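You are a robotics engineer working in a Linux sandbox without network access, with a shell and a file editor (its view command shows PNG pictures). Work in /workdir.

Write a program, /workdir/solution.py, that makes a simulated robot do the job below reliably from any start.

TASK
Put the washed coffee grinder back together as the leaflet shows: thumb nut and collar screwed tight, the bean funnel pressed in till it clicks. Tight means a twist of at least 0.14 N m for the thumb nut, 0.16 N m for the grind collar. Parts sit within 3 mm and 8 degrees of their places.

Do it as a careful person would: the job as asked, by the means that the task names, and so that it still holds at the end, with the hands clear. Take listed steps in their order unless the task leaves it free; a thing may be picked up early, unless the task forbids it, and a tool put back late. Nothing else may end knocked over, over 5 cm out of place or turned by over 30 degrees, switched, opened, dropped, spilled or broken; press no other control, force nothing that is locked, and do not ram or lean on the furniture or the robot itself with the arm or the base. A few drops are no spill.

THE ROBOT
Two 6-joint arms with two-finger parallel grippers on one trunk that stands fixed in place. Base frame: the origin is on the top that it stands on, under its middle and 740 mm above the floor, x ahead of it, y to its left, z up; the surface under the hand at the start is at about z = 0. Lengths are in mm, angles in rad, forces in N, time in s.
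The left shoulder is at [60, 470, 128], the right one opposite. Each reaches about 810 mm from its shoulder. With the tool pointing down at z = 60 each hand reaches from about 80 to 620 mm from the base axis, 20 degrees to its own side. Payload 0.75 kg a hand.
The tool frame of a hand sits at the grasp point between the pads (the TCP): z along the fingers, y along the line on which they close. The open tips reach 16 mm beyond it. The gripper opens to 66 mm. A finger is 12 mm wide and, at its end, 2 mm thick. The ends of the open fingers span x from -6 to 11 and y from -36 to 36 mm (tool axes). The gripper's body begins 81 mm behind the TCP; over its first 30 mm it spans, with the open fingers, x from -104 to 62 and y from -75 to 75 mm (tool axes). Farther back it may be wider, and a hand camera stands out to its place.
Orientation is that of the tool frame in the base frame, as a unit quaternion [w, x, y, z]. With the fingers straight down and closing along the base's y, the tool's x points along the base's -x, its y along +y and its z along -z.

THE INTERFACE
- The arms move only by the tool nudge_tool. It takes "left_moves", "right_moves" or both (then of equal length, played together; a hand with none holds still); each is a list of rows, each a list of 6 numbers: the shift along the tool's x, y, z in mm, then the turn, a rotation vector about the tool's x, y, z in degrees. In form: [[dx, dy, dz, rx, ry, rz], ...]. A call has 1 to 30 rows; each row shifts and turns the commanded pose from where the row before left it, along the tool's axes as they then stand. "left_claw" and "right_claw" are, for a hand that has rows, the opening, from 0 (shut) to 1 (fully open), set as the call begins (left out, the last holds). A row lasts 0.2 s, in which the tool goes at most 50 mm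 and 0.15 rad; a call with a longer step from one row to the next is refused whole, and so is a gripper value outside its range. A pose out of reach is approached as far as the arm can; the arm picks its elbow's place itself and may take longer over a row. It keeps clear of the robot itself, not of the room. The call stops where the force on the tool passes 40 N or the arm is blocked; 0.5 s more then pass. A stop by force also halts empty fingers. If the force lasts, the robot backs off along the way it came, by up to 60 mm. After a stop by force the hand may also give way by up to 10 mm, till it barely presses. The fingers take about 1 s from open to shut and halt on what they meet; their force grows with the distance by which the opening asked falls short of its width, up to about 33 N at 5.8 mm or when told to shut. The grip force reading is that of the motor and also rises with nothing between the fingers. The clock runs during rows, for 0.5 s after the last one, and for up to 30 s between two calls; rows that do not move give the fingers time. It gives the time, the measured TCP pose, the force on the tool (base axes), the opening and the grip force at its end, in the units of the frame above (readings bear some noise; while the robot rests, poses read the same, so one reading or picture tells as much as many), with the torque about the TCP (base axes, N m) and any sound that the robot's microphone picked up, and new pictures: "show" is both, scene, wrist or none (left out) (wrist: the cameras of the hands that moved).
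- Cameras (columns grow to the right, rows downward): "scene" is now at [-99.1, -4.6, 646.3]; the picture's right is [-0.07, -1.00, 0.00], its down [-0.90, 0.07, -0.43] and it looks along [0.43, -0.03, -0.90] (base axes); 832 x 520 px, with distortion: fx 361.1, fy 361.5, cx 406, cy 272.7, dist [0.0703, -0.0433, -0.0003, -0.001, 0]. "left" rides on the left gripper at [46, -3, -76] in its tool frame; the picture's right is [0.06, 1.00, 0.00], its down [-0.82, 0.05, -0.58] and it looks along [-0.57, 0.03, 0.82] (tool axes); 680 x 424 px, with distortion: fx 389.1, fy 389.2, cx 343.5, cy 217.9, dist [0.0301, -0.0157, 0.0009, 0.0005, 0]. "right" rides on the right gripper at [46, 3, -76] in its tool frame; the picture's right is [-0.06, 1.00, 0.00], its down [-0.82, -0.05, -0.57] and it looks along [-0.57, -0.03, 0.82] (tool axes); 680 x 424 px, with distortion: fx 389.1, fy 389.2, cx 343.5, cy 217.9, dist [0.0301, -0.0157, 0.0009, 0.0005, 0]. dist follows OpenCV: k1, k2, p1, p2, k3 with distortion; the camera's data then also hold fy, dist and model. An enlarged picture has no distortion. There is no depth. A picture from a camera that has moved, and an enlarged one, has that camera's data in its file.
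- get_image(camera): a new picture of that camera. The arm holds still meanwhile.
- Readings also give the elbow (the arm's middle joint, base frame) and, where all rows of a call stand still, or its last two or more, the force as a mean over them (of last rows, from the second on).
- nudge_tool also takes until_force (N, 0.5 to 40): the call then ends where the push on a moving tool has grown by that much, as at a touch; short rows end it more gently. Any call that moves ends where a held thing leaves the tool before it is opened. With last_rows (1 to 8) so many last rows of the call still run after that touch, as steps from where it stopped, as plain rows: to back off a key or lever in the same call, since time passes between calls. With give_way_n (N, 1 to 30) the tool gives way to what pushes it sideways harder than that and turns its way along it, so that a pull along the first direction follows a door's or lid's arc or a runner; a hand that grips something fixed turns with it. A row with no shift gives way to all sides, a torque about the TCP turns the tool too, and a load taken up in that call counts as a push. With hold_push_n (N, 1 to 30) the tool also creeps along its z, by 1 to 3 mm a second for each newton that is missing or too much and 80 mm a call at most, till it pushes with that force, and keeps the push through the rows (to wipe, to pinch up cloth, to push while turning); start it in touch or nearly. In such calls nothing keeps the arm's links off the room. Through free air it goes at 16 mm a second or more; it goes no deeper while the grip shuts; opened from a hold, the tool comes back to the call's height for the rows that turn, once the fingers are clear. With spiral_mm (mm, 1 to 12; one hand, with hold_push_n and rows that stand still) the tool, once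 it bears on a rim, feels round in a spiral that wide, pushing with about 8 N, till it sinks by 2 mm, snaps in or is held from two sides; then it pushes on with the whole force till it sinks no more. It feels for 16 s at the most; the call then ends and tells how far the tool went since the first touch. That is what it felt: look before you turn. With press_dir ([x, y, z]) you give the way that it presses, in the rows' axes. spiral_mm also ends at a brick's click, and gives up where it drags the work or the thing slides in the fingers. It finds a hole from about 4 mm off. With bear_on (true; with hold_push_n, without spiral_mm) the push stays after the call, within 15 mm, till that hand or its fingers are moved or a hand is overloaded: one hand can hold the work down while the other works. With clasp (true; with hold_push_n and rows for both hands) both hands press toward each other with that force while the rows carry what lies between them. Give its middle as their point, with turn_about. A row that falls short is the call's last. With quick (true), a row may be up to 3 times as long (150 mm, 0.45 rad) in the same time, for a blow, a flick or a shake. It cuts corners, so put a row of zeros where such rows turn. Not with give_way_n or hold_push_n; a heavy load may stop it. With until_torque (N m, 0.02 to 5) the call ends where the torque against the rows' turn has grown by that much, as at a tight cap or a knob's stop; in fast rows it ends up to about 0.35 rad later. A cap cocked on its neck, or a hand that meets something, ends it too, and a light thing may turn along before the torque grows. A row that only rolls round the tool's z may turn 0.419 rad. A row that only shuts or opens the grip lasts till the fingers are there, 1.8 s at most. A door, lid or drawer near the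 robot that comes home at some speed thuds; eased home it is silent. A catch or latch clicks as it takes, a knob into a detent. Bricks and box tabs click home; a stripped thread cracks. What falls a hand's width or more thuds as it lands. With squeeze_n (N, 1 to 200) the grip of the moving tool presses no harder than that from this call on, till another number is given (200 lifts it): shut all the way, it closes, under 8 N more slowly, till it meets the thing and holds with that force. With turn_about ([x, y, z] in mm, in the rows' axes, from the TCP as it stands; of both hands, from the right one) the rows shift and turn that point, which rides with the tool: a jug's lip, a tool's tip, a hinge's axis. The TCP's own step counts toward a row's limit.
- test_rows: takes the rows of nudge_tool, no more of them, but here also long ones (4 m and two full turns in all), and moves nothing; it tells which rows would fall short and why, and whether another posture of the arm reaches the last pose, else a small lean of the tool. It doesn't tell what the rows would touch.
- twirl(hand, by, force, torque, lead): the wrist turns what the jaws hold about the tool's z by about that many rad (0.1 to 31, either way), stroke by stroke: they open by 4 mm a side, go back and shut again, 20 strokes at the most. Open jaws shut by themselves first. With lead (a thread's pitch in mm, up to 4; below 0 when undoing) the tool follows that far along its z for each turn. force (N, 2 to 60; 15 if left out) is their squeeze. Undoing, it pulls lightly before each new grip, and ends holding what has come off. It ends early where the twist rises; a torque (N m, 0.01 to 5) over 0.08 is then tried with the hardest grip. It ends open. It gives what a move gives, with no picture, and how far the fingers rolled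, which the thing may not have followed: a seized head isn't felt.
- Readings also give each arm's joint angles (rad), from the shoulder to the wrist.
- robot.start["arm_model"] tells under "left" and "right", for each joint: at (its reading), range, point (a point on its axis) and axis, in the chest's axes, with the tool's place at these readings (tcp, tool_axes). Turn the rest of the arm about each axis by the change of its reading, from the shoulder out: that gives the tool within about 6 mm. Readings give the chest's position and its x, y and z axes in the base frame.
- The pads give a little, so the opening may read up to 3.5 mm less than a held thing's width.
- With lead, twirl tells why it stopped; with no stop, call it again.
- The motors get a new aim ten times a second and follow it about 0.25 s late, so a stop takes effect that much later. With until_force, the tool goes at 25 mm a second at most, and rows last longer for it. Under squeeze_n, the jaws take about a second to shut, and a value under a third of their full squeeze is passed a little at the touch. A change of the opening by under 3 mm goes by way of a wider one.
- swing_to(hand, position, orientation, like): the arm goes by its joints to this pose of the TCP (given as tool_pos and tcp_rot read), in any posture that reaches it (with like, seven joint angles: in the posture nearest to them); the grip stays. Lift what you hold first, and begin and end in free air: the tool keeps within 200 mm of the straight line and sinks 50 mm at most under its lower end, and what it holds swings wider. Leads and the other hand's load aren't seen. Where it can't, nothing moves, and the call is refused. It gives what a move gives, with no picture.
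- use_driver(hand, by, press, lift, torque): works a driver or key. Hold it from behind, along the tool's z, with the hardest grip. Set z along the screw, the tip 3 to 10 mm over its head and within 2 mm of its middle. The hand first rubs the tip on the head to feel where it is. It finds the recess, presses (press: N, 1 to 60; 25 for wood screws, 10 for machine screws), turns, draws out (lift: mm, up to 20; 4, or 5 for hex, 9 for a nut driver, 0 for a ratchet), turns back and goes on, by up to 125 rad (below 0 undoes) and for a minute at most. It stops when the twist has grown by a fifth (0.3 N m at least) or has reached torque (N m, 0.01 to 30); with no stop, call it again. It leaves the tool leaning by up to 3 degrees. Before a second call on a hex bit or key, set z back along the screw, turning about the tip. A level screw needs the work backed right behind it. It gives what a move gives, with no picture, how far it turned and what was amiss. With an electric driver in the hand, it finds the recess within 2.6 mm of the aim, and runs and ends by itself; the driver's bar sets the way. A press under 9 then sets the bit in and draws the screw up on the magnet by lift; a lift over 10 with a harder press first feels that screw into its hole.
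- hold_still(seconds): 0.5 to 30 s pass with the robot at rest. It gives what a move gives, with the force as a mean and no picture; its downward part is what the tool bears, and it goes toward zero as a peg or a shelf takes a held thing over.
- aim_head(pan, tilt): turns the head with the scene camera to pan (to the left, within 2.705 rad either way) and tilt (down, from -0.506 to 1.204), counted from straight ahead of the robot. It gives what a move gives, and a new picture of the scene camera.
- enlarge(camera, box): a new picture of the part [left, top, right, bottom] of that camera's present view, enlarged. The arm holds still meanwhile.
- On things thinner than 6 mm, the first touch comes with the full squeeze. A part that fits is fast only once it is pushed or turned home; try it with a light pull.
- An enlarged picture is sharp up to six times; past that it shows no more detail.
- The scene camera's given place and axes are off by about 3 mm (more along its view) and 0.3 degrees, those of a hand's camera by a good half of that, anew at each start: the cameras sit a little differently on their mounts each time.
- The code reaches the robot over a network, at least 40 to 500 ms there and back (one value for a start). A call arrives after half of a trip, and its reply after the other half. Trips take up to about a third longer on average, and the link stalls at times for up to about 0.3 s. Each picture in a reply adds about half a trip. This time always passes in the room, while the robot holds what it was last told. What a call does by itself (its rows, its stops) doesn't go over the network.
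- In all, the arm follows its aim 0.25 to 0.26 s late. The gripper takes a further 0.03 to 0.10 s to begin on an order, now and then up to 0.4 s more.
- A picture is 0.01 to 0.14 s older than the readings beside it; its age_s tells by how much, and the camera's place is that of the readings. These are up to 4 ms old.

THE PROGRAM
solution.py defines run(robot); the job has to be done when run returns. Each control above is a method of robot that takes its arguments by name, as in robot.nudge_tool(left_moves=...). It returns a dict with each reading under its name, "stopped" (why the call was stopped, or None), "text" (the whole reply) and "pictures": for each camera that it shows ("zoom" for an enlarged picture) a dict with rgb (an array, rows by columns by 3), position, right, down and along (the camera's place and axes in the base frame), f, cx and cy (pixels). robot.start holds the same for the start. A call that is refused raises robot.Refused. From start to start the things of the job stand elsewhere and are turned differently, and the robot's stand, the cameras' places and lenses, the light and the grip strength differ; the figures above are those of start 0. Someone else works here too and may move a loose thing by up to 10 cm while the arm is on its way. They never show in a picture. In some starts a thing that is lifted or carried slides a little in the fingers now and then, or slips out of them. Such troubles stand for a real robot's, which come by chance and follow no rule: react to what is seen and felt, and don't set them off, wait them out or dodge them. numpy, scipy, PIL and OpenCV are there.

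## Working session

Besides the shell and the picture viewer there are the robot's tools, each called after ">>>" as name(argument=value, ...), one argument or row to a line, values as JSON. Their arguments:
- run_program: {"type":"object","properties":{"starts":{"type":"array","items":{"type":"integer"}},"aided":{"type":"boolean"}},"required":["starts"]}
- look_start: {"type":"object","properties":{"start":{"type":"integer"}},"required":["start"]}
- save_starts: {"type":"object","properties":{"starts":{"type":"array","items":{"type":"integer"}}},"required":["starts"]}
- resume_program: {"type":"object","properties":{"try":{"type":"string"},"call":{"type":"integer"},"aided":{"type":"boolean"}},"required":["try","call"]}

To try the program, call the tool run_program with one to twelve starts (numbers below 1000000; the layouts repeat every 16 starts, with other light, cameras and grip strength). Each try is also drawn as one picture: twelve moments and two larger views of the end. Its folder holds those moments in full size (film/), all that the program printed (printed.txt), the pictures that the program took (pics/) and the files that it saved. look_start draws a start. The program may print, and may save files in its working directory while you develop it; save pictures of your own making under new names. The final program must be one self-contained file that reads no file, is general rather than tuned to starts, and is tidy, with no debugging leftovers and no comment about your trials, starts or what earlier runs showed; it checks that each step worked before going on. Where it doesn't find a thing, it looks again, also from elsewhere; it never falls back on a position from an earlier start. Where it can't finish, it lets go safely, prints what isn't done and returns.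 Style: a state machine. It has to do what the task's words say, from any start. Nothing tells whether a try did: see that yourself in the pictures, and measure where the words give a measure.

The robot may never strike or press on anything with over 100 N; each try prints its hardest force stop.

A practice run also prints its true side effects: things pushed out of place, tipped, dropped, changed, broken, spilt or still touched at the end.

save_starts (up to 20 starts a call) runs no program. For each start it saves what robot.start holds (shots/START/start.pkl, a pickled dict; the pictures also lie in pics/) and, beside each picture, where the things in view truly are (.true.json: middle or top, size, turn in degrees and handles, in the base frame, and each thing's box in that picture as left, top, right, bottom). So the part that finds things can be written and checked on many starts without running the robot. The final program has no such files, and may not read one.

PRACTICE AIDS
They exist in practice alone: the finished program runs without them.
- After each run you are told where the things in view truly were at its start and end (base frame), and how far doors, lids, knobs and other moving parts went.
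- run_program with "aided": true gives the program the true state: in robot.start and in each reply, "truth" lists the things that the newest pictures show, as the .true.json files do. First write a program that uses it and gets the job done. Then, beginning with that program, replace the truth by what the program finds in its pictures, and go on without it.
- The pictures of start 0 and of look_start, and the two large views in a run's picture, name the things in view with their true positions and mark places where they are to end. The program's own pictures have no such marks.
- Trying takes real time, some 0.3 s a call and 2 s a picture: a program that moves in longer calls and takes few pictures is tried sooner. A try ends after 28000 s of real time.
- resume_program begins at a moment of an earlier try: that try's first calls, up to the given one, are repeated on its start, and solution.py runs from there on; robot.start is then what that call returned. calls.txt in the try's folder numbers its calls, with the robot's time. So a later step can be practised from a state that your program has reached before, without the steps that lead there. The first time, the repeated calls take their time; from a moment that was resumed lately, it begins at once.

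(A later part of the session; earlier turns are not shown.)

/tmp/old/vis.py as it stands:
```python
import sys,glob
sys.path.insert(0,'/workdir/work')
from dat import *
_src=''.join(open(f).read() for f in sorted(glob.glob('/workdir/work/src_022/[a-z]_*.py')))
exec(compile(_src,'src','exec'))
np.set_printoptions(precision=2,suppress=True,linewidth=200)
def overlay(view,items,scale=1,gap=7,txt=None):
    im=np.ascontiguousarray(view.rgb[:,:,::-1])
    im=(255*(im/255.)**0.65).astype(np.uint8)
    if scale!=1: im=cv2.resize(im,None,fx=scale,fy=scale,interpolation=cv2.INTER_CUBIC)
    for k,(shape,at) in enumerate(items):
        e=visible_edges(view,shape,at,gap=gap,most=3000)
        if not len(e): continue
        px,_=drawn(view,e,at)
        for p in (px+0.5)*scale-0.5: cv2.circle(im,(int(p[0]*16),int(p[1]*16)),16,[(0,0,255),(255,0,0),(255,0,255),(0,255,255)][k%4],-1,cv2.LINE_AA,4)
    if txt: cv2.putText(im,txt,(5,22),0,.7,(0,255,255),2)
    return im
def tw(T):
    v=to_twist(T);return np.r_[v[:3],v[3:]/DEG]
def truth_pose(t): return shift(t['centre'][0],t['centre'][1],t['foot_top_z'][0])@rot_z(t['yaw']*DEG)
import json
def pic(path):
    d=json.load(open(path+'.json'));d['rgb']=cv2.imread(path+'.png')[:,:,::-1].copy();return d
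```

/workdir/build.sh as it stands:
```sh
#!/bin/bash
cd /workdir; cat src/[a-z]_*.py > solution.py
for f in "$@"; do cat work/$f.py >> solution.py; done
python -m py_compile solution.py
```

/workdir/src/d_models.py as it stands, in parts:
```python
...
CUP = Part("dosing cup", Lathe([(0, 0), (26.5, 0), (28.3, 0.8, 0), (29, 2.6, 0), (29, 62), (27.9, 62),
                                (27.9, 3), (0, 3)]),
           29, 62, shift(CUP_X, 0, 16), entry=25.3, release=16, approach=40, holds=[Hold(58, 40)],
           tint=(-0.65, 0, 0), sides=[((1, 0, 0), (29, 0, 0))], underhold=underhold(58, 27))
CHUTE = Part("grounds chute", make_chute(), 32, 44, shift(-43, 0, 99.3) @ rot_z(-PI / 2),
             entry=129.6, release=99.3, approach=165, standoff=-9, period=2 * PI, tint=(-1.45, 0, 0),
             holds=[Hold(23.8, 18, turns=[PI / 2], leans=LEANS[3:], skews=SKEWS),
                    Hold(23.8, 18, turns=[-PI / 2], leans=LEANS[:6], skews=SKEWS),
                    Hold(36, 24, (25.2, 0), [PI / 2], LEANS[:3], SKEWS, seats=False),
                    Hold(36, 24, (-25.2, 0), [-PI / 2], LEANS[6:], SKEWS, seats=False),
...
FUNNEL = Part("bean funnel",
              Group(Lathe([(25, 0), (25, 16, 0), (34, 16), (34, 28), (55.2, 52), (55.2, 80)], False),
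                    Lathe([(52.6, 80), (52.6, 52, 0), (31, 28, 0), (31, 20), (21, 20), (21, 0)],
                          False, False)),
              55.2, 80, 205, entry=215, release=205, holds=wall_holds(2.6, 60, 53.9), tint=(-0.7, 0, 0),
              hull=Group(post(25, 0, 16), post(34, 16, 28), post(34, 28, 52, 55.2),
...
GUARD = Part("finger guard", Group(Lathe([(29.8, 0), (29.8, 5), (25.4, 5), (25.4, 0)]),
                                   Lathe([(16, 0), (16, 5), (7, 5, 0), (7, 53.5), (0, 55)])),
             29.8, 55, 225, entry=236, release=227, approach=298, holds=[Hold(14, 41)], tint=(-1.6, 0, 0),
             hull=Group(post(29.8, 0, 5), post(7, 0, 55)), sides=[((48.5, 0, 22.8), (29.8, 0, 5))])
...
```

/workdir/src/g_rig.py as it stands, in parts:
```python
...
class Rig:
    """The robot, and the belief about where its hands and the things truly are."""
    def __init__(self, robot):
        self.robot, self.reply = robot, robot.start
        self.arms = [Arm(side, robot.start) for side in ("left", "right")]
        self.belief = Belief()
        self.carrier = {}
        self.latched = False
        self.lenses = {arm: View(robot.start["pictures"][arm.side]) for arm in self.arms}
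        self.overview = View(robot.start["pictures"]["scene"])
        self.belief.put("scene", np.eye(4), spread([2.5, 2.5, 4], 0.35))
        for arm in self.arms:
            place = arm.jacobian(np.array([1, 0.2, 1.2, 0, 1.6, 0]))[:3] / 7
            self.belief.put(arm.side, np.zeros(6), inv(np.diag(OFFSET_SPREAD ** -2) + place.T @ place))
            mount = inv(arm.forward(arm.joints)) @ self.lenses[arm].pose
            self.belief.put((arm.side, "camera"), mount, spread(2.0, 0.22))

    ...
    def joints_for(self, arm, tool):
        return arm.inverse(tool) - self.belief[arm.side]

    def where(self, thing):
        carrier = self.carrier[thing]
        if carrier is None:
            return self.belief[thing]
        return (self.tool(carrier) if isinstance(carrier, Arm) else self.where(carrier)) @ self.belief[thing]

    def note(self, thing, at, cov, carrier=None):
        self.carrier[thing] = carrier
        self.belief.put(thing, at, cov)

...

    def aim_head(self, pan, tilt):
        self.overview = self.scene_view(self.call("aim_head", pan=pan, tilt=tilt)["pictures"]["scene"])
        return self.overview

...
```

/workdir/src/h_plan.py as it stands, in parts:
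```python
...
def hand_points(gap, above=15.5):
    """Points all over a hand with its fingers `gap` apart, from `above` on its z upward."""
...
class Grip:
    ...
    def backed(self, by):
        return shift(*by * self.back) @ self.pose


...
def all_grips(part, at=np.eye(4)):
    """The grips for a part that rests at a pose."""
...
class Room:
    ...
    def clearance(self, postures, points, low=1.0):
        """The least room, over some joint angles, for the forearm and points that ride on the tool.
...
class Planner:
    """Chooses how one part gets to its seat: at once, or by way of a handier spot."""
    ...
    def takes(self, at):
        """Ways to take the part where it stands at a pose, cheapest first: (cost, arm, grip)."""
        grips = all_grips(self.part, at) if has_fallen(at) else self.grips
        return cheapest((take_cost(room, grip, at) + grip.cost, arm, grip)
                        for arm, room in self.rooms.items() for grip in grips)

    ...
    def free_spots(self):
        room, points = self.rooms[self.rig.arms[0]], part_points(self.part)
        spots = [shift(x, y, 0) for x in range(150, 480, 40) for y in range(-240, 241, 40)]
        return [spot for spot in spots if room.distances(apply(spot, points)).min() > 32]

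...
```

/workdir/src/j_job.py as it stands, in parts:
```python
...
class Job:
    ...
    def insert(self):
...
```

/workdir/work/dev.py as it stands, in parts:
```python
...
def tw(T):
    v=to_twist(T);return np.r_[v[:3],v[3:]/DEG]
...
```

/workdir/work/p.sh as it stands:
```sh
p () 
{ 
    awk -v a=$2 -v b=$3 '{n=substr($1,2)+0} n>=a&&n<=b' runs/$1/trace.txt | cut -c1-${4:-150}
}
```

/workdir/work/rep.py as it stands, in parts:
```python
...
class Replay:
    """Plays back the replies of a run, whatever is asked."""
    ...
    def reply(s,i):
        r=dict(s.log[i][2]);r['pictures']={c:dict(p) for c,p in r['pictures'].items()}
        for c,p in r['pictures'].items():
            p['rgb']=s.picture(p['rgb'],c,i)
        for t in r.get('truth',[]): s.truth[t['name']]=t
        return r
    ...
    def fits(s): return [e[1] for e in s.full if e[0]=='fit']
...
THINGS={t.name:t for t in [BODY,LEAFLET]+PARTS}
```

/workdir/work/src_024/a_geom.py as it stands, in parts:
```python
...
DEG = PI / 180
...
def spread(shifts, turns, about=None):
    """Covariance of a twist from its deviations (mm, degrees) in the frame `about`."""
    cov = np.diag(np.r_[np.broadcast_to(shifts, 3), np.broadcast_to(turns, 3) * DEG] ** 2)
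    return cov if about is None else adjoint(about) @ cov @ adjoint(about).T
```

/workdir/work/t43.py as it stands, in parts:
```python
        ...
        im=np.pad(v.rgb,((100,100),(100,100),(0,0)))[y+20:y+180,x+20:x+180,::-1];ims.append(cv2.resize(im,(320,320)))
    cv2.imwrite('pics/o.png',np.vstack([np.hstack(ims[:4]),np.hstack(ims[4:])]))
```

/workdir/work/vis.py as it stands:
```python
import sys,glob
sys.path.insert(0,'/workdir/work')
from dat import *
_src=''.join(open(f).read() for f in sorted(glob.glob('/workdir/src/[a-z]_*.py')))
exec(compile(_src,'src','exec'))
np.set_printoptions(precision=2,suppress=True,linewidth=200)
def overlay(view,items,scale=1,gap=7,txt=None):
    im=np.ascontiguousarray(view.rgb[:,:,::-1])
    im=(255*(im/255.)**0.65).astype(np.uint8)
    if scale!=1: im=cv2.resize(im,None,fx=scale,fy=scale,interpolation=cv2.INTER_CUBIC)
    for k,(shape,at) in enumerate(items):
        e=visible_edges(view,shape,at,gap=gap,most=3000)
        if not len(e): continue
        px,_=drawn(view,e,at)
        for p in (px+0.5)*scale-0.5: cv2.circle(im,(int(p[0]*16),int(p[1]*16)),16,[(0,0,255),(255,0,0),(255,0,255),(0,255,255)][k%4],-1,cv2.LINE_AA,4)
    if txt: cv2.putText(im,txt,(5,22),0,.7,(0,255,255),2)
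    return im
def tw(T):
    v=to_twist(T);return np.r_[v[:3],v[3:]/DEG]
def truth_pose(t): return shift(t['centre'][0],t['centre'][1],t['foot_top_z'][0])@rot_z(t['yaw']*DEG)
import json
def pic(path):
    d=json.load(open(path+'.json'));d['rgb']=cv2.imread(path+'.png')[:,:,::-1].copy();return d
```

```bash
cd /workdir; for s in 97 98 100 107; do echo "== $s"; cat runs/025_start$s/printed.txt | grep -v "no tumble\|on purpose" | uniq -c | cut -c1-170; done
```

```text
== 97
      1 ## dosing cup drop from [ 235.7 -129.4   59.1] tilt 2 -> ([238.0, -137.0, 31.0], [0.0, 62.0], 'tilt', 0) # 39
      1 ## dosing cup held again after 1 troubles ([237.0, -138.0, 61.0], [30.0, 92.0], 'tilt', 0) # 59
      1 ## dosing cup DONE ([150.0, 163.0, 31.0], [0.0, 62.0], 'tilt', 0)
      1 ## grounds chute drop from [210.7 -38.2  90.1] tilt 0 -> ([239.0, -53.0, 15.0], [-6.0, 36.0], 'tilt', 90) # 112
      1 ## grounds chute held again after 1 troubles ([145.0, -85.0, 52.0], [28.0, 75.0], 'tilt', 5) # 158
      1 ## grounds chute DONE ([348.0, 241.0, 22.0], [0.0, 44.0], 'tilt', 0)
      1 ## sweeper wheel drop from [298.8 182.5 203.7] tilt 13 -> ([311.0, 179.0, 5.0], [0.0, 9.0], 'tilt', 0) # 181
      1 ## sweeper wheel held again after 1 troubles ([310.0, 181.0, 35.0], [30.0, 40.0], 'tilt', 0) # 202
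      1 ## sweeper wheel DONE ([154.0, -82.0, 5.0], [0.0, 9.0], 'tilt', 0)
      1 ## cone burr drop from [ 226.1 -105.4  114.5] tilt 1 -> ([220.0, -93.0, 11.0], [0.0, 22.0], 'tilt', 0) # 230
      1 ## cone burr held again after 1 troubles ([219.0, -91.0, 39.0], [28.0, 50.0], 'tilt', 0) # 258
      1 ## cone burr DONE ([151.0, 1.0, 11.0], [0.0, 22.0], 'tilt', 0)
      1 ## thumb nut drop from [357.3 330.1 128.6] tilt 6 -> ([385.0, 326.0, 12.0], [-5.0, 28.0], 'tilt', 90) # 282
      1 ## thumb nut held again after 1 troubles ([233.0, 244.0, 36.0], [29.0, 44.0], 'tilt', 0) # 325
      1 ## thumb nut DONE ([271.0, 201.0, 7.0], [0.0, 14.0], 'tilt', 0)
      1 ## ring burr drop from [302.5 372.5 107.7] tilt 1 -> ([306.0, 382.0, 12.0], [0.0, 23.0], 'tilt', 0) # 349
      1 ## ring burr held again after 1 troubles ([306.0, 383.0, 41.0], [30.0, 53.0], 'tilt', 0) # 371
      1 ## ring burr DONE ([192.0, 241.0, 12.0], [0.0, 23.0], 'tilt', 0)
      1 ## grind collar drop from [368.5 179.2 123.7] tilt 2 -> ([246.0, 263.0, 30.0], [-7.0, 66.0], 'tilt', 90) # 397
      1 ## grind collar held again after 1 troubles ([245.0, 262.0, 60.0], [23.0, 97.0], 'tilt', 90) # 418
      9 Trouble: there is no room to put the grind collar down
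      1 Not done: grind collar, silicone seal, bean funnel, finger guard, funnel lid
      1 time 816.3 calls 418
== 98
      1 ## dosing cup drop from [225.2  35.9  35.2] tilt 2 -> ([221.0, 39.0, 47.0], [16.0, 78.0], 'tilt', 0) # 36
      3 Trouble: the dosing cup is not where it was seen
      1 Trouble: the dosing cup is not to be found
      2 Trouble: no hand can take the dosing cup
      1 ## dosing cup FAILED ([221.0, 39.0, 47.0], [16.0, 78.0], 'tilt', 0) # 179
      1 ## grounds chute drop from [220.9  21.6 102.2] tilt 1 -> ([284.0, -68.0, 15.0], [-6.0, 36.0], 'tilt', 90) # 224
      6 Trouble: no hand can take the grounds chute
      1 ## grounds chute FAILED ([284.0, -68.0, 15.0], [-6.0, 36.0], 'tilt', 90) # 287
      1 ## sweeper wheel drop from [ 91.5 181.1 124.4] tilt 1 -> ([94.0, 180.0, 5.0], [0.0, 9.0], 'tilt', 0) # 310
      1 ## sweeper wheel held again after 1 troubles ([96.0, 179.0, 34.0], [30.0, 39.0], 'tilt', 0) # 331
      1 ## sweeper wheel DONE ([152.0, -41.0, 5.0], [0.0, 9.0], 'tilt', 0)
      1 ## cone burr drop from [424.2 273.   78.7] tilt 2 -> ([405.0, 280.0, 13.0], [-9.0, 36.0], 'tilt', 107) # 356
      1 Trouble: a part slipped out of the fingers
      1 ## cone burr held again after 2 troubles ([185.0, -112.0, 40.0], [29.0, 51.0], 'tilt', 0) # 426
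      1 ## cone burr DONE ([192.0, -121.0, 11.0], [0.0, 22.0], 'tilt', 0)
      1 ## thumb nut drop from [180.2 157.6  95.4] tilt 0 -> ([185.0, 159.0, 7.0], [0.0, 14.0], 'tilt', 0) # 449
      1 ## thumb nut held again after 1 troubles ([185.0, 158.0, 37.0], [30.0, 44.0], 'tilt', 0) # 471
      1 ## thumb nut DONE ([194.0, 239.0, 7.0], [0.0, 14.0], 'tilt', 0)
      1 ## ring burr drop from [253.1 286.   40.9] tilt 9 -> ([260.0, 287.0, 22.0], [-6.0, 50.0], 'tilt', 90) # 493
      1 Trouble: the ring burr does not stand where it was put
      1 ## ring burr held again after 2 troubles ([351.0, 235.0, 41.0], [29.0, 53.0], 'tilt', 0) # 541
      1 ## ring burr DONE ([272.0, 238.0, 12.0], [0.0, 23.0], 'tilt', 0)
      1 ## grind collar drop from [213.8  60.2 149.7] tilt 3 -> ([92.0, 2.0, 30.0], [-10.0, 70.0], 'tilt', 90) # 564
      1 ## grind collar held again after 1 troubles ([403.0, 253.0, 57.0], [30.0, 84.0], 'tilt', 0) # 607
      1 ## grind collar DONE ([396.0, 239.0, 27.0], [0.0, 54.0], 'tilt', 0)
      1 ## silicone seal drop from [424.  330.9  85.7] tilt 3 -> ([424.0, 320.0, 5.0], [0.0, 9.0], 'tilt', 0) # 630
      1 ## silicone seal held again after 1 troubles ([425.0, 321.0, 34.0], [29.0, 38.0], 'tilt', 0) # 651
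      1 ## silicone seal DONE ([154.0, 161.0, 5.0], [0.0, 9.0], 'tilt', 0)
      1 ## bean funnel drop from [433.  -41.4 163.9] tilt 12 -> ([409.0, -88.0, 42.0], [-39.0, 123.0], 'tilt', 59) # 679
      2 Trouble: the bean funnel does not lie right in the hand
      1 ## bean funnel held again after 3 troubles ([384.0, -156.0, 70.0], [26.0, 113.0], 'tilt', 3) # 753
      1 ## bean funnel tumble from [ 349.8 -169.8  137.6] tilt 125 -> ([345.0, -239.0, 43.0], [-42.0, 128.0], 'tilt', 54) # 757
      9 Trouble: a pose is out of reach
      1 Not done: bean funnel, finger guard, funnel lid
      1 time 2104.8 calls 766
== 100
      1 ## dosing cup drop from [509.7 -97.  163.3] tilt 20 -> ([566.0, -272.0, 31.0], [0.0, 62.0], 'tilt', 180) # 37
      1 ## dosing cup held again after 1 troubles ([147.0, -237.0, 62.0], [31.0, 93.0], 'tilt', 0) # 111
      1 ## dosing cup DONE ([152.0, -79.0, 31.0], [0.0, 62.0], 'tilt', 0)
      1 ## grounds chute drop from [431.7 150.4 195.3] tilt 11 -> ([354.0, 186.0, 15.0], [-13.0, 44.0], 'tilt', 165) # 141
      1 ## grounds chute held again after 1 troubles ([433.0, 247.0, 55.0], [30.0, 80.0], 'tilt', 9) # 204
      1 ## grounds chute DONE ([229.0, 238.0, 22.0], [0.0, 44.0], 'tilt', 0)
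      1 ## sweeper wheel drop from [495.  229.4 106.5] tilt 0 -> ([495.0, 228.0, 5.0], [0.0, 9.0], 'tilt', 0) # 229
      1 ## sweeper wheel held again after 1 troubles ([495.0, 228.0, 35.0], [30.0, 39.0], 'tilt', 0) # 254
      1 ## sweeper wheel DONE ([189.0, -1.0, 5.0], [0.0, 9.0], 'tilt', 0)
      1 ## cone burr drop from [210.1 217.5 124. ] tilt 22 -> ([118.0, 147.0, 11.0], [0.0, 22.0], 'tilt', 0) # 278
      1 ## cone burr held again after 1 troubles ([118.0, 147.0, 41.0], [30.0, 52.0], 'tilt', 0) # 300
      1 ## cone burr DONE ([471.0, 200.0, 11.0], [0.0, 22.0], 'tilt', 0)
      1 ## thumb nut drop from [220.  113.6 160.5] tilt 3 -> ([221.0, 114.0, 30.0], [23.0, 37.0], 'tilt', 0) # 325
      6 Trouble: the thumb nut is not to be found
      1 ## thumb nut FAILED ([221.0, 114.0, 30.0], [23.0, 37.0], 'tilt', 0) # 557
      1 ## ring burr drop from [284.9  60.9 177.5] tilt 12 -> ([196.0, 102.0, 22.0], [-11.0, 55.0], 'tilt', 90) # 582
      1 ## ring burr held again after 1 troubles ([191.0, 160.0, 42.0], [30.0, 53.0], 'tilt', 0) # 667
      1 ## ring burr DONE ([192.0, 80.0, 12.0], [0.0, 23.0], 'tilt', 0)
      1 ## grind collar drop from [373.2 229.1  96.8] tilt 1 -> ([477.0, 316.0, 27.0], [0.0, 54.0], 'tilt', 180) # 695
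      1 ## grind collar held again after 1 troubles ([476.0, 315.0, 55.0], [28.0, 82.0], 'tilt', 180) # 716
      1 ## grind collar DONE ([391.0, 198.0, 27.0], [0.0, 54.0], 'tilt', 180)
      1 ## silicone seal drop from [344.1 278.3 137.8] tilt 11 -> ([349.0, 270.0, 5.0], [0.0, 9.0], 'tilt', 0) # 740
      1 ## silicone seal held again after 1 troubles ([348.0, 275.0, 34.0], [29.0, 39.0], 'tilt', 1) # 763
      1 ## silicone seal DONE ([152.0, 158.0, 5.0], [0.0, 9.0], 'tilt', 0)
      1 ## bean funnel drop from [347.1 -99.7 175.7] tilt 8 -> ([336.0, -103.0, 40.0], [0.0, 80.0], 'tilt', 0) # 792
      1 ## bean funnel held again after 1 troubles ([338.0, -104.0, 68.0], [25.0, 110.0], 'tilt', 2) # 818
      1 ## bean funnel DONE ([268.0, -122.0, 40.0], [0.0, 80.0], 'tilt', 0)
      1 ## finger guard drop from [ 161.  -203.7  167.2] tilt 10 -> ([145.0, -166.0, 17.0], [-22.0, 57.0], 'tilt', 115) # 870
      6 Trouble: no hand can take the finger guard
      1 ## finger guard FAILED ([145.0, -166.0, 17.0], [-22.0, 57.0], 'tilt', 115) # 924
      7 Trouble: no hand can take the funnel lid
      1 ## funnel lid FAILED ([366.0, -338.0, 16.0], [0.0, 31.0], 'tilt', 0) # 977
      1 The grinder is put together.
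      1 time 2142.9 calls 977
== 107
      1 ## dosing cup drop from [ 168.2 -273.1   48.9] tilt 9 -> ([129.0, -338.0, 29.0], [-11.0, 69.0], 'tilt', 90) # 36
      6 Trouble: no hand can take the dosing cup
      1 ## dosing cup FAILED ([129.0, -338.0, 29.0], [-11.0, 69.0], 'tilt', 90) # 99
      1 ## grounds chute drop from [186.   87.8 178.5] tilt 14 -> ([224.0, 135.0, 22.0], [0.0, 44.0], 'tilt', 0) # 149
      1 ## grounds chute held again after 1 troubles ([227.0, 81.0, 53.0], [29.0, 77.0], 'tilt', 6) # 195
      1 ## grounds chute DONE ([231.0, -238.0, 22.0], [0.0, 44.0], 'tilt', 0)
      1 ## sweeper wheel drop from [374.1  77.   83.3] tilt 1 -> ([365.0, 84.0, 5.0], [0.0, 9.0], 'tilt', 0) # 225
      1 ## sweeper wheel held again after 1 troubles ([366.0, 83.0, 35.0], [31.0, 40.0], 'tilt', 0) # 248
      1 ## sweeper wheel DONE ([150.0, -199.0, 5.0], [0.0, 9.0], 'tilt', 0)
      1 ## cone burr drop from [200.1  85.1  72.4] tilt 4 -> ([200.0, 85.0, 11.0], [0.0, 22.0], 'tilt', 0) # 300
      1 ## cone burr held again after 1 troubles ([200.0, 84.0, 37.0], [26.0, 48.0], 'tilt', 1) # 325
      1 ## cone burr DONE ([190.0, 81.0, 11.0], [0.0, 22.0], 'tilt', 0)
      1 ## thumb nut drop from [105.4  98.3 138.9] tilt 0 -> ([82.0, 74.0, 7.0], [0.0, 14.0], 'tilt', 0) # 349
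      1 ## thumb nut held again after 1 troubles ([82.0, 74.0, 35.0], [28.0, 42.0], 'tilt', 0) # 373
      1 ## thumb nut DONE ([309.0, -239.0, 7.0], [0.0, 14.0], 'tilt', 0)
      1 ## ring burr drop from [380.7 225.8 106.5] tilt 16 -> ([366.0, 132.0, 12.0], [0.0, 23.0], 'tilt', 0) # 397
      1 ## ring burr held again after 1 troubles ([366.0, 132.0, 41.0], [29.0, 52.0], 'tilt', 0) # 420
      1 ## ring burr DONE ([390.0, 80.0, 12.0], [0.0, 23.0], 'tilt', 0)
      1 ## grind collar drop from [215.  146.2 114.4] tilt 0 -> ([212.0, 148.0, 27.0], [0.0, 54.0], 'tilt', 0) # 448
      1 ## grind collar held again after 1 troubles ([211.0, 147.0, 55.0], [28.0, 82.0], 'tilt', 0) # 472
      1 ## grind collar DONE ([151.0, 163.0, 27.0], [0.0, 54.0], 'tilt', 0)
      1 ## silicone seal drop from [298.5 133.3 130. ] tilt 15 -> ([320.0, 129.0, 5.0], [0.0, 9.0], 'tilt', 0) # 495
      1 ## silicone seal held again after 1 troubles ([319.0, 129.0, 36.0], [30.0, 41.0], 'tilt', 1) # 516
      1 ## silicone seal DONE ([271.0, 82.0, 5.0], [0.0, 9.0], 'tilt', 0)
      1 ## bean funnel drop from [ 487.4 -182.6  104.9] tilt 8 -> ([533.0, -185.0, 42.0], [-28.0, 111.0], 'tilt', 59) # 541
      2 Trouble: the bean funnel is not to be found
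      1 Trouble: the fingers did not close on the bean funnel
      3 Trouble: the bean funnel is not to be found
      1 ## bean funnel FAILED ([526.0, -213.0, 41.0], [-47.0, 129.0], 'tilt', 58) # 765
      1 ## finger guard drop from [ 332.  -322.9  126.3] tilt 11 -> ([331.0, -304.0, 17.0], [-30.0, 64.0], 'tilt', 115) # 791
      1 ## finger guard held again after 1 troubles ([434.0, -206.0, 56.0], [29.0, 84.0], 'tilt', 0) # 830
      1 ## finger guard DONE ([469.0, -198.0, 28.0], [0.0, 55.0], 'tilt', 0)
      1 ## funnel lid drop from [ 413.4 -275.3  157.5] tilt 2 -> ([416.0, -279.0, 16.0], [0.0, 31.0], 'tilt', 0) # 853
      1 ## funnel lid held again after 1 troubles ([416.0, -280.0, 44.0], [28.0, 59.0], 'tilt', 0) # 877
      9 Trouble: there is no room to put the funnel lid down
      1 Not done: funnel lid
      1 time 3573.8 calls 877
```

```bash
cd /workdir && ./build.sh && cat > work/at.py <<'E'
from rep import *
def rig_at(run,n):
    R=Replay(run);rig=Rig(R);f=[f for f in R.fits() if f['n']<=n][-1]
    for name,at in f['things'].items(): rig.note(THINGS[name],at,spread(1,1))
    return R,rig,f
E
cat > work/t44.py <<'E'
from at import *
for run,n,p in(('025_start98',287,CHUTE),('025_start100',924,GUARD),('025_start107',99,CUP)):
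    R,rig,f=rig_at(run,n);print(run,{t.name:rig.where(t)[:3,3].round() for t in rig.carrier},tw(rig.where(p)))
    P=Planner(rig,p);at=rig.where(p);T=P.takes(at);print(' takes',len(T),[(round(c,1),a.side,round(g.lean/DEG)) for c,a,g in T[:6]],'spots',len(P.free_spots()))
    res=[]
    for arm,room in P.rooms.items():
        for g in all_grips(p,at):
            qs=[rig.joints_for(arm,at@t) for t in(g.pose,g.backed(g.rise))]
            if all(map(in_range,qs)): res.append((room.clearance(qs,hand_points(g.opening),25),max(map(room.strain,qs)),arm.side,round(g.lean/DEG),g.hold.width))
    print(' ',sorted(res)[::-1][:8])
E
python work/t44.py; source work/p.sh; p 025_start100 695 716 150 | grep -v "fit grinder"
```

```text
025_start98 {'grinder body': array([323.,  91.,   0.]), 'leaflet': array([569., 403.,   0.]), 'silicone seal': array([407., 389.,  -0.]), 'thumb nut': array([145., 205.,  -0.]), 'funnel lid': array([ 470., -315.,   -0.]), 'sweeper wheel': array([ 47., 271.,   0.]), 'grind collar': array([148.,  79.,   0.]), 'ring burr': array([314., 250.,  -0.]), 'finger guard': array([ 241., -254.,   -0.]), 'cone burr': array([422., 257.,  -0.]), 'bean funnel': array([377., -82.,  -0.]), 'dosing cup': array([503., 100.,  29.]), 'grounds chute': array([291., -89.,  15.])} [290.71 -88.59  14.95 -81.47  64.73  88.87]
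 takes 0 [] spots 13
  [(np.float64(-3.3801975848515795), np.float64(0.24006590514038179), 'right', -68, 54), (np.float64(-3.3801975848516292), np.float64(0.022171158920560582), 'left', -68, 54), (np.float64(-3.9666961489509305), np.float64(0.041334989107670264), 'right', 68, 54), (np.float64(-4.328415687455696), np.float64(0.22002460539936006), 'right', -76, 54), (np.float64(-4.328415687455738), np.float64(0.013785185427527573), 'left', -76, 54), (np.float64(-5.720851511771912), np.float64(0.03125023424443699), 'right', 76, 54), (np.float64(-15.687936447525658), np.float64(0.347412033017839), 'right', -60, 54), (np.float64(-15.687936447525786), np.float64(0.042135062693429357), 'left', -60, 54)]
025_start100 {'grinder body': array([376.,  42.,  -0.]), 'leaflet': array([648., 342.,   0.]), 'funnel lid': array([ 368., -337.,   -0.]), 'dosing cup': array([151., -80.,   0.]), 'grounds chute': array([230., 238.,  -0.]), 'sweeper wheel': array([190.,  -0.,  -0.]), 'cone burr': array([471., 202.,   0.]), 'ring burr': array([192.,  80.,  -0.]), 'grind collar': array([390., 200.,   0.]), 'silicone seal': array([151., 159.,  -0.]), 'bean funnel': array([ 269., -122.,   -0.]), 'finger guard': array([ 146., -192.,   29.])} [ 146.27 -191.56   29.1   -89.31   86.02   56.7 ]
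 takes 0 [] spots 11
  [(np.float64(-12.99692494845426), np.float64(0.34993117154358555), 'left', -76, 14), (np.float64(-16.704382215626822), np.float64(0.00992370902065599), 'right', 76, 14), (np.float64(-16.70438221562688), np.float64(1.1160789435355345), 'left', 76, 14), (np.float64(-37.57107833593363), np.float64(0.022091677877926798), 'right', 76, 14), (np.float64(-37.57107833593585), np.float64(0.5332155230272194), 'left', 76, 14), (np.float64(-37.57107877586936), np.float64(0.049648919235675784), 'right', 76, 14), (np.float64(-37.57107877587016), np.float64(0.7661463888696489), 'left', 76, 14), (np.float64(-38.09976992180051), np.float64(0.7255254049575801), 'right', -76, 14)]
025_start107 {'grinder body': array([275., -62.,  -0.]), 'leaflet': array([549., 236.,   0.]), 'silicone seal': array([288., 209.,   0.]), 'grind collar': array([188., 192.,   0.]), 'sweeper wheel': array([394.,  75.,   0.]), 'cone burr': array([140., 339.,   0.]), 'thumb nut': array([ 20., 140.,   0.]), 'finger guard': array([ 220., -401.,   -0.]), 'funnel lid': array([ 399., -409.,   -0.]), 'ring burr': array([372., 349.,  -0.]), 'bean funnel': array([ 466., -228.,   -0.]), 'grounds chute': array([348., 142.,  -0.]), 'dosing cup': array([ 144., -314.,   29.])} [ 144.33 -313.78   29.     90.97   52.15  -90.97]
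 takes 0 [] spots 16
  [(np.float64(-3.44504595596743), np.float64(0.35211240245775055), 'right', -76, 58), (np.float64(-12.523691255176999), np.float64(0.456170139470657), 'right', -76, 58), (np.float64(-13.381440741026054), inf, 'right', -76, 58), (np.float64(-15.384332877548978), np.float64(0.5720243328076262), 'right', -68, 58), (np.float64(-18.5202404132895), inf, 'right', -76, 58), (np.float64(-22.942737820476687), inf, 'right', -76, 58), (np.float64(-23.50661964474012), np.float64(0.7388230009511412), 'right', -68, 58), (np.float64(-23.858321543512574), inf, 'right', -68, 58)]
#695 1611s ## DROPPED drop
#695 1611s -- recover
#696 1612s    gap 66.8 -> 66.0 0.0 z 139.9
#697 1616s -- choose
#697 1616s -- survey
#705 1620s    fit silicone seal  0.94 n73 s0 [-0. -0.  0.  0. -0.  0.]
#705 1620s    fit bean funnel  0.57 n384 s0 [ 0. -0. -0. -0.  0. -0.]
#705 1620s    fit finger guard  0.66 n140 s0 [-0. -0. -0.  0. -0.  0.]
#705 1620s    fit funnel lid  0.73 n108 s0 [ 0. -0. -0.  0.  0.  0.]
#705 1620s    fit grind collar  0.19 n128 s1 [-0.5 -0.2 -8.8  0.8 -1.5 -0. ]
#705 1620s    fit grind collar  0.74 n100 s0 [-0. -0. -0. -0.  0. -0.]
#705 1620s    missing [] True
#705 1620s -- calibrate
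#705 1620s -- seek
#705 1620s -- choose
#705 1620s ===== grind collar left at [476.7 318.5   0. ] tilt 0 lean 24 skew [0. 0. 0.] rest None
#705 1620s -- approach
#707 1656s    fit grind collar  0.79 n215 s0 [-0.2  0.3 -0.1 -0.1  0.1  0.2]
#707 1656s    fit grind collar wide 0.79 n215 s0 [-0.2  0.3 -0.1 -0.1  0.1  0.1]
#707 1656s    fit grind collar wide 0.64 n201 s0 [ 0.1 -0.   0.  -0.1 -0.1  0. ]
#707 1656s    fit grind collar wide 0.79 n215 s0 [-0.1 -0.   0.  -0.1  0.1  0. ]
#707 1656s -- hover
#709 1659s    fit grind collar  0.71 n312 s0 [-0.1  0.4 -0.2  0.   0.1 -0. ]
#709 1659s    fit grind collar wide 0.72 n312 s0 [-0.1  0.4 -0.1  0.   0.1  0. ]
#709 1659s    fit grind collar wide 0.58 n290 s0 [ 0.  0.  0.  0. -0. -0.]
#709 1659s    fit grind collar wide 0.73 n312 s0 [-0.2  0.2  0.1  0.1  0.2  0. ]
#709 1659s -- take
#712 1665s    bear 0 z 41.6 F [3.7, -1.2, 1.4] M [0.07, 0.18, -0.12] gap 66.0
#713 1667s    gap 0 -> 58.2 30.9 z 41.3
#715 1669s    fit grind collar  0.71 n360 s0 [-0.3  0.2  0.2  0.1  0.2 -0. ]
#715 1669s    fit grind collar wide 0.71 n362 s0 [-0.4  0.2  0.2  0.1  0.2 -0. ]
#716 1669s -- put_back
#716 1669s -- set_down
```

```bash
cd /workdir && python - <<'E'
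import sys;sys.path.insert(0,'work')
from at import *
ims=[]
for run,n,p in(('025_start98',287,CHUTE),('025_start100',924,GUARD),('025_start107',99,CUP),('025_start107',560,FUNNEL)):
    R=Replay(run)
    for i in range(n,0,-1):
        if R.log[i][0]=='aim_head': break
    im=R.reply(i)['pictures']['scene']['rgb'];ims.append(im[:,:,::-1])
cv2.imwrite('pics/o.png',np.vstack([np.hstack(ims[:2]),np.hstack(ims[2:])]))
E
```

```text
(no output)
```

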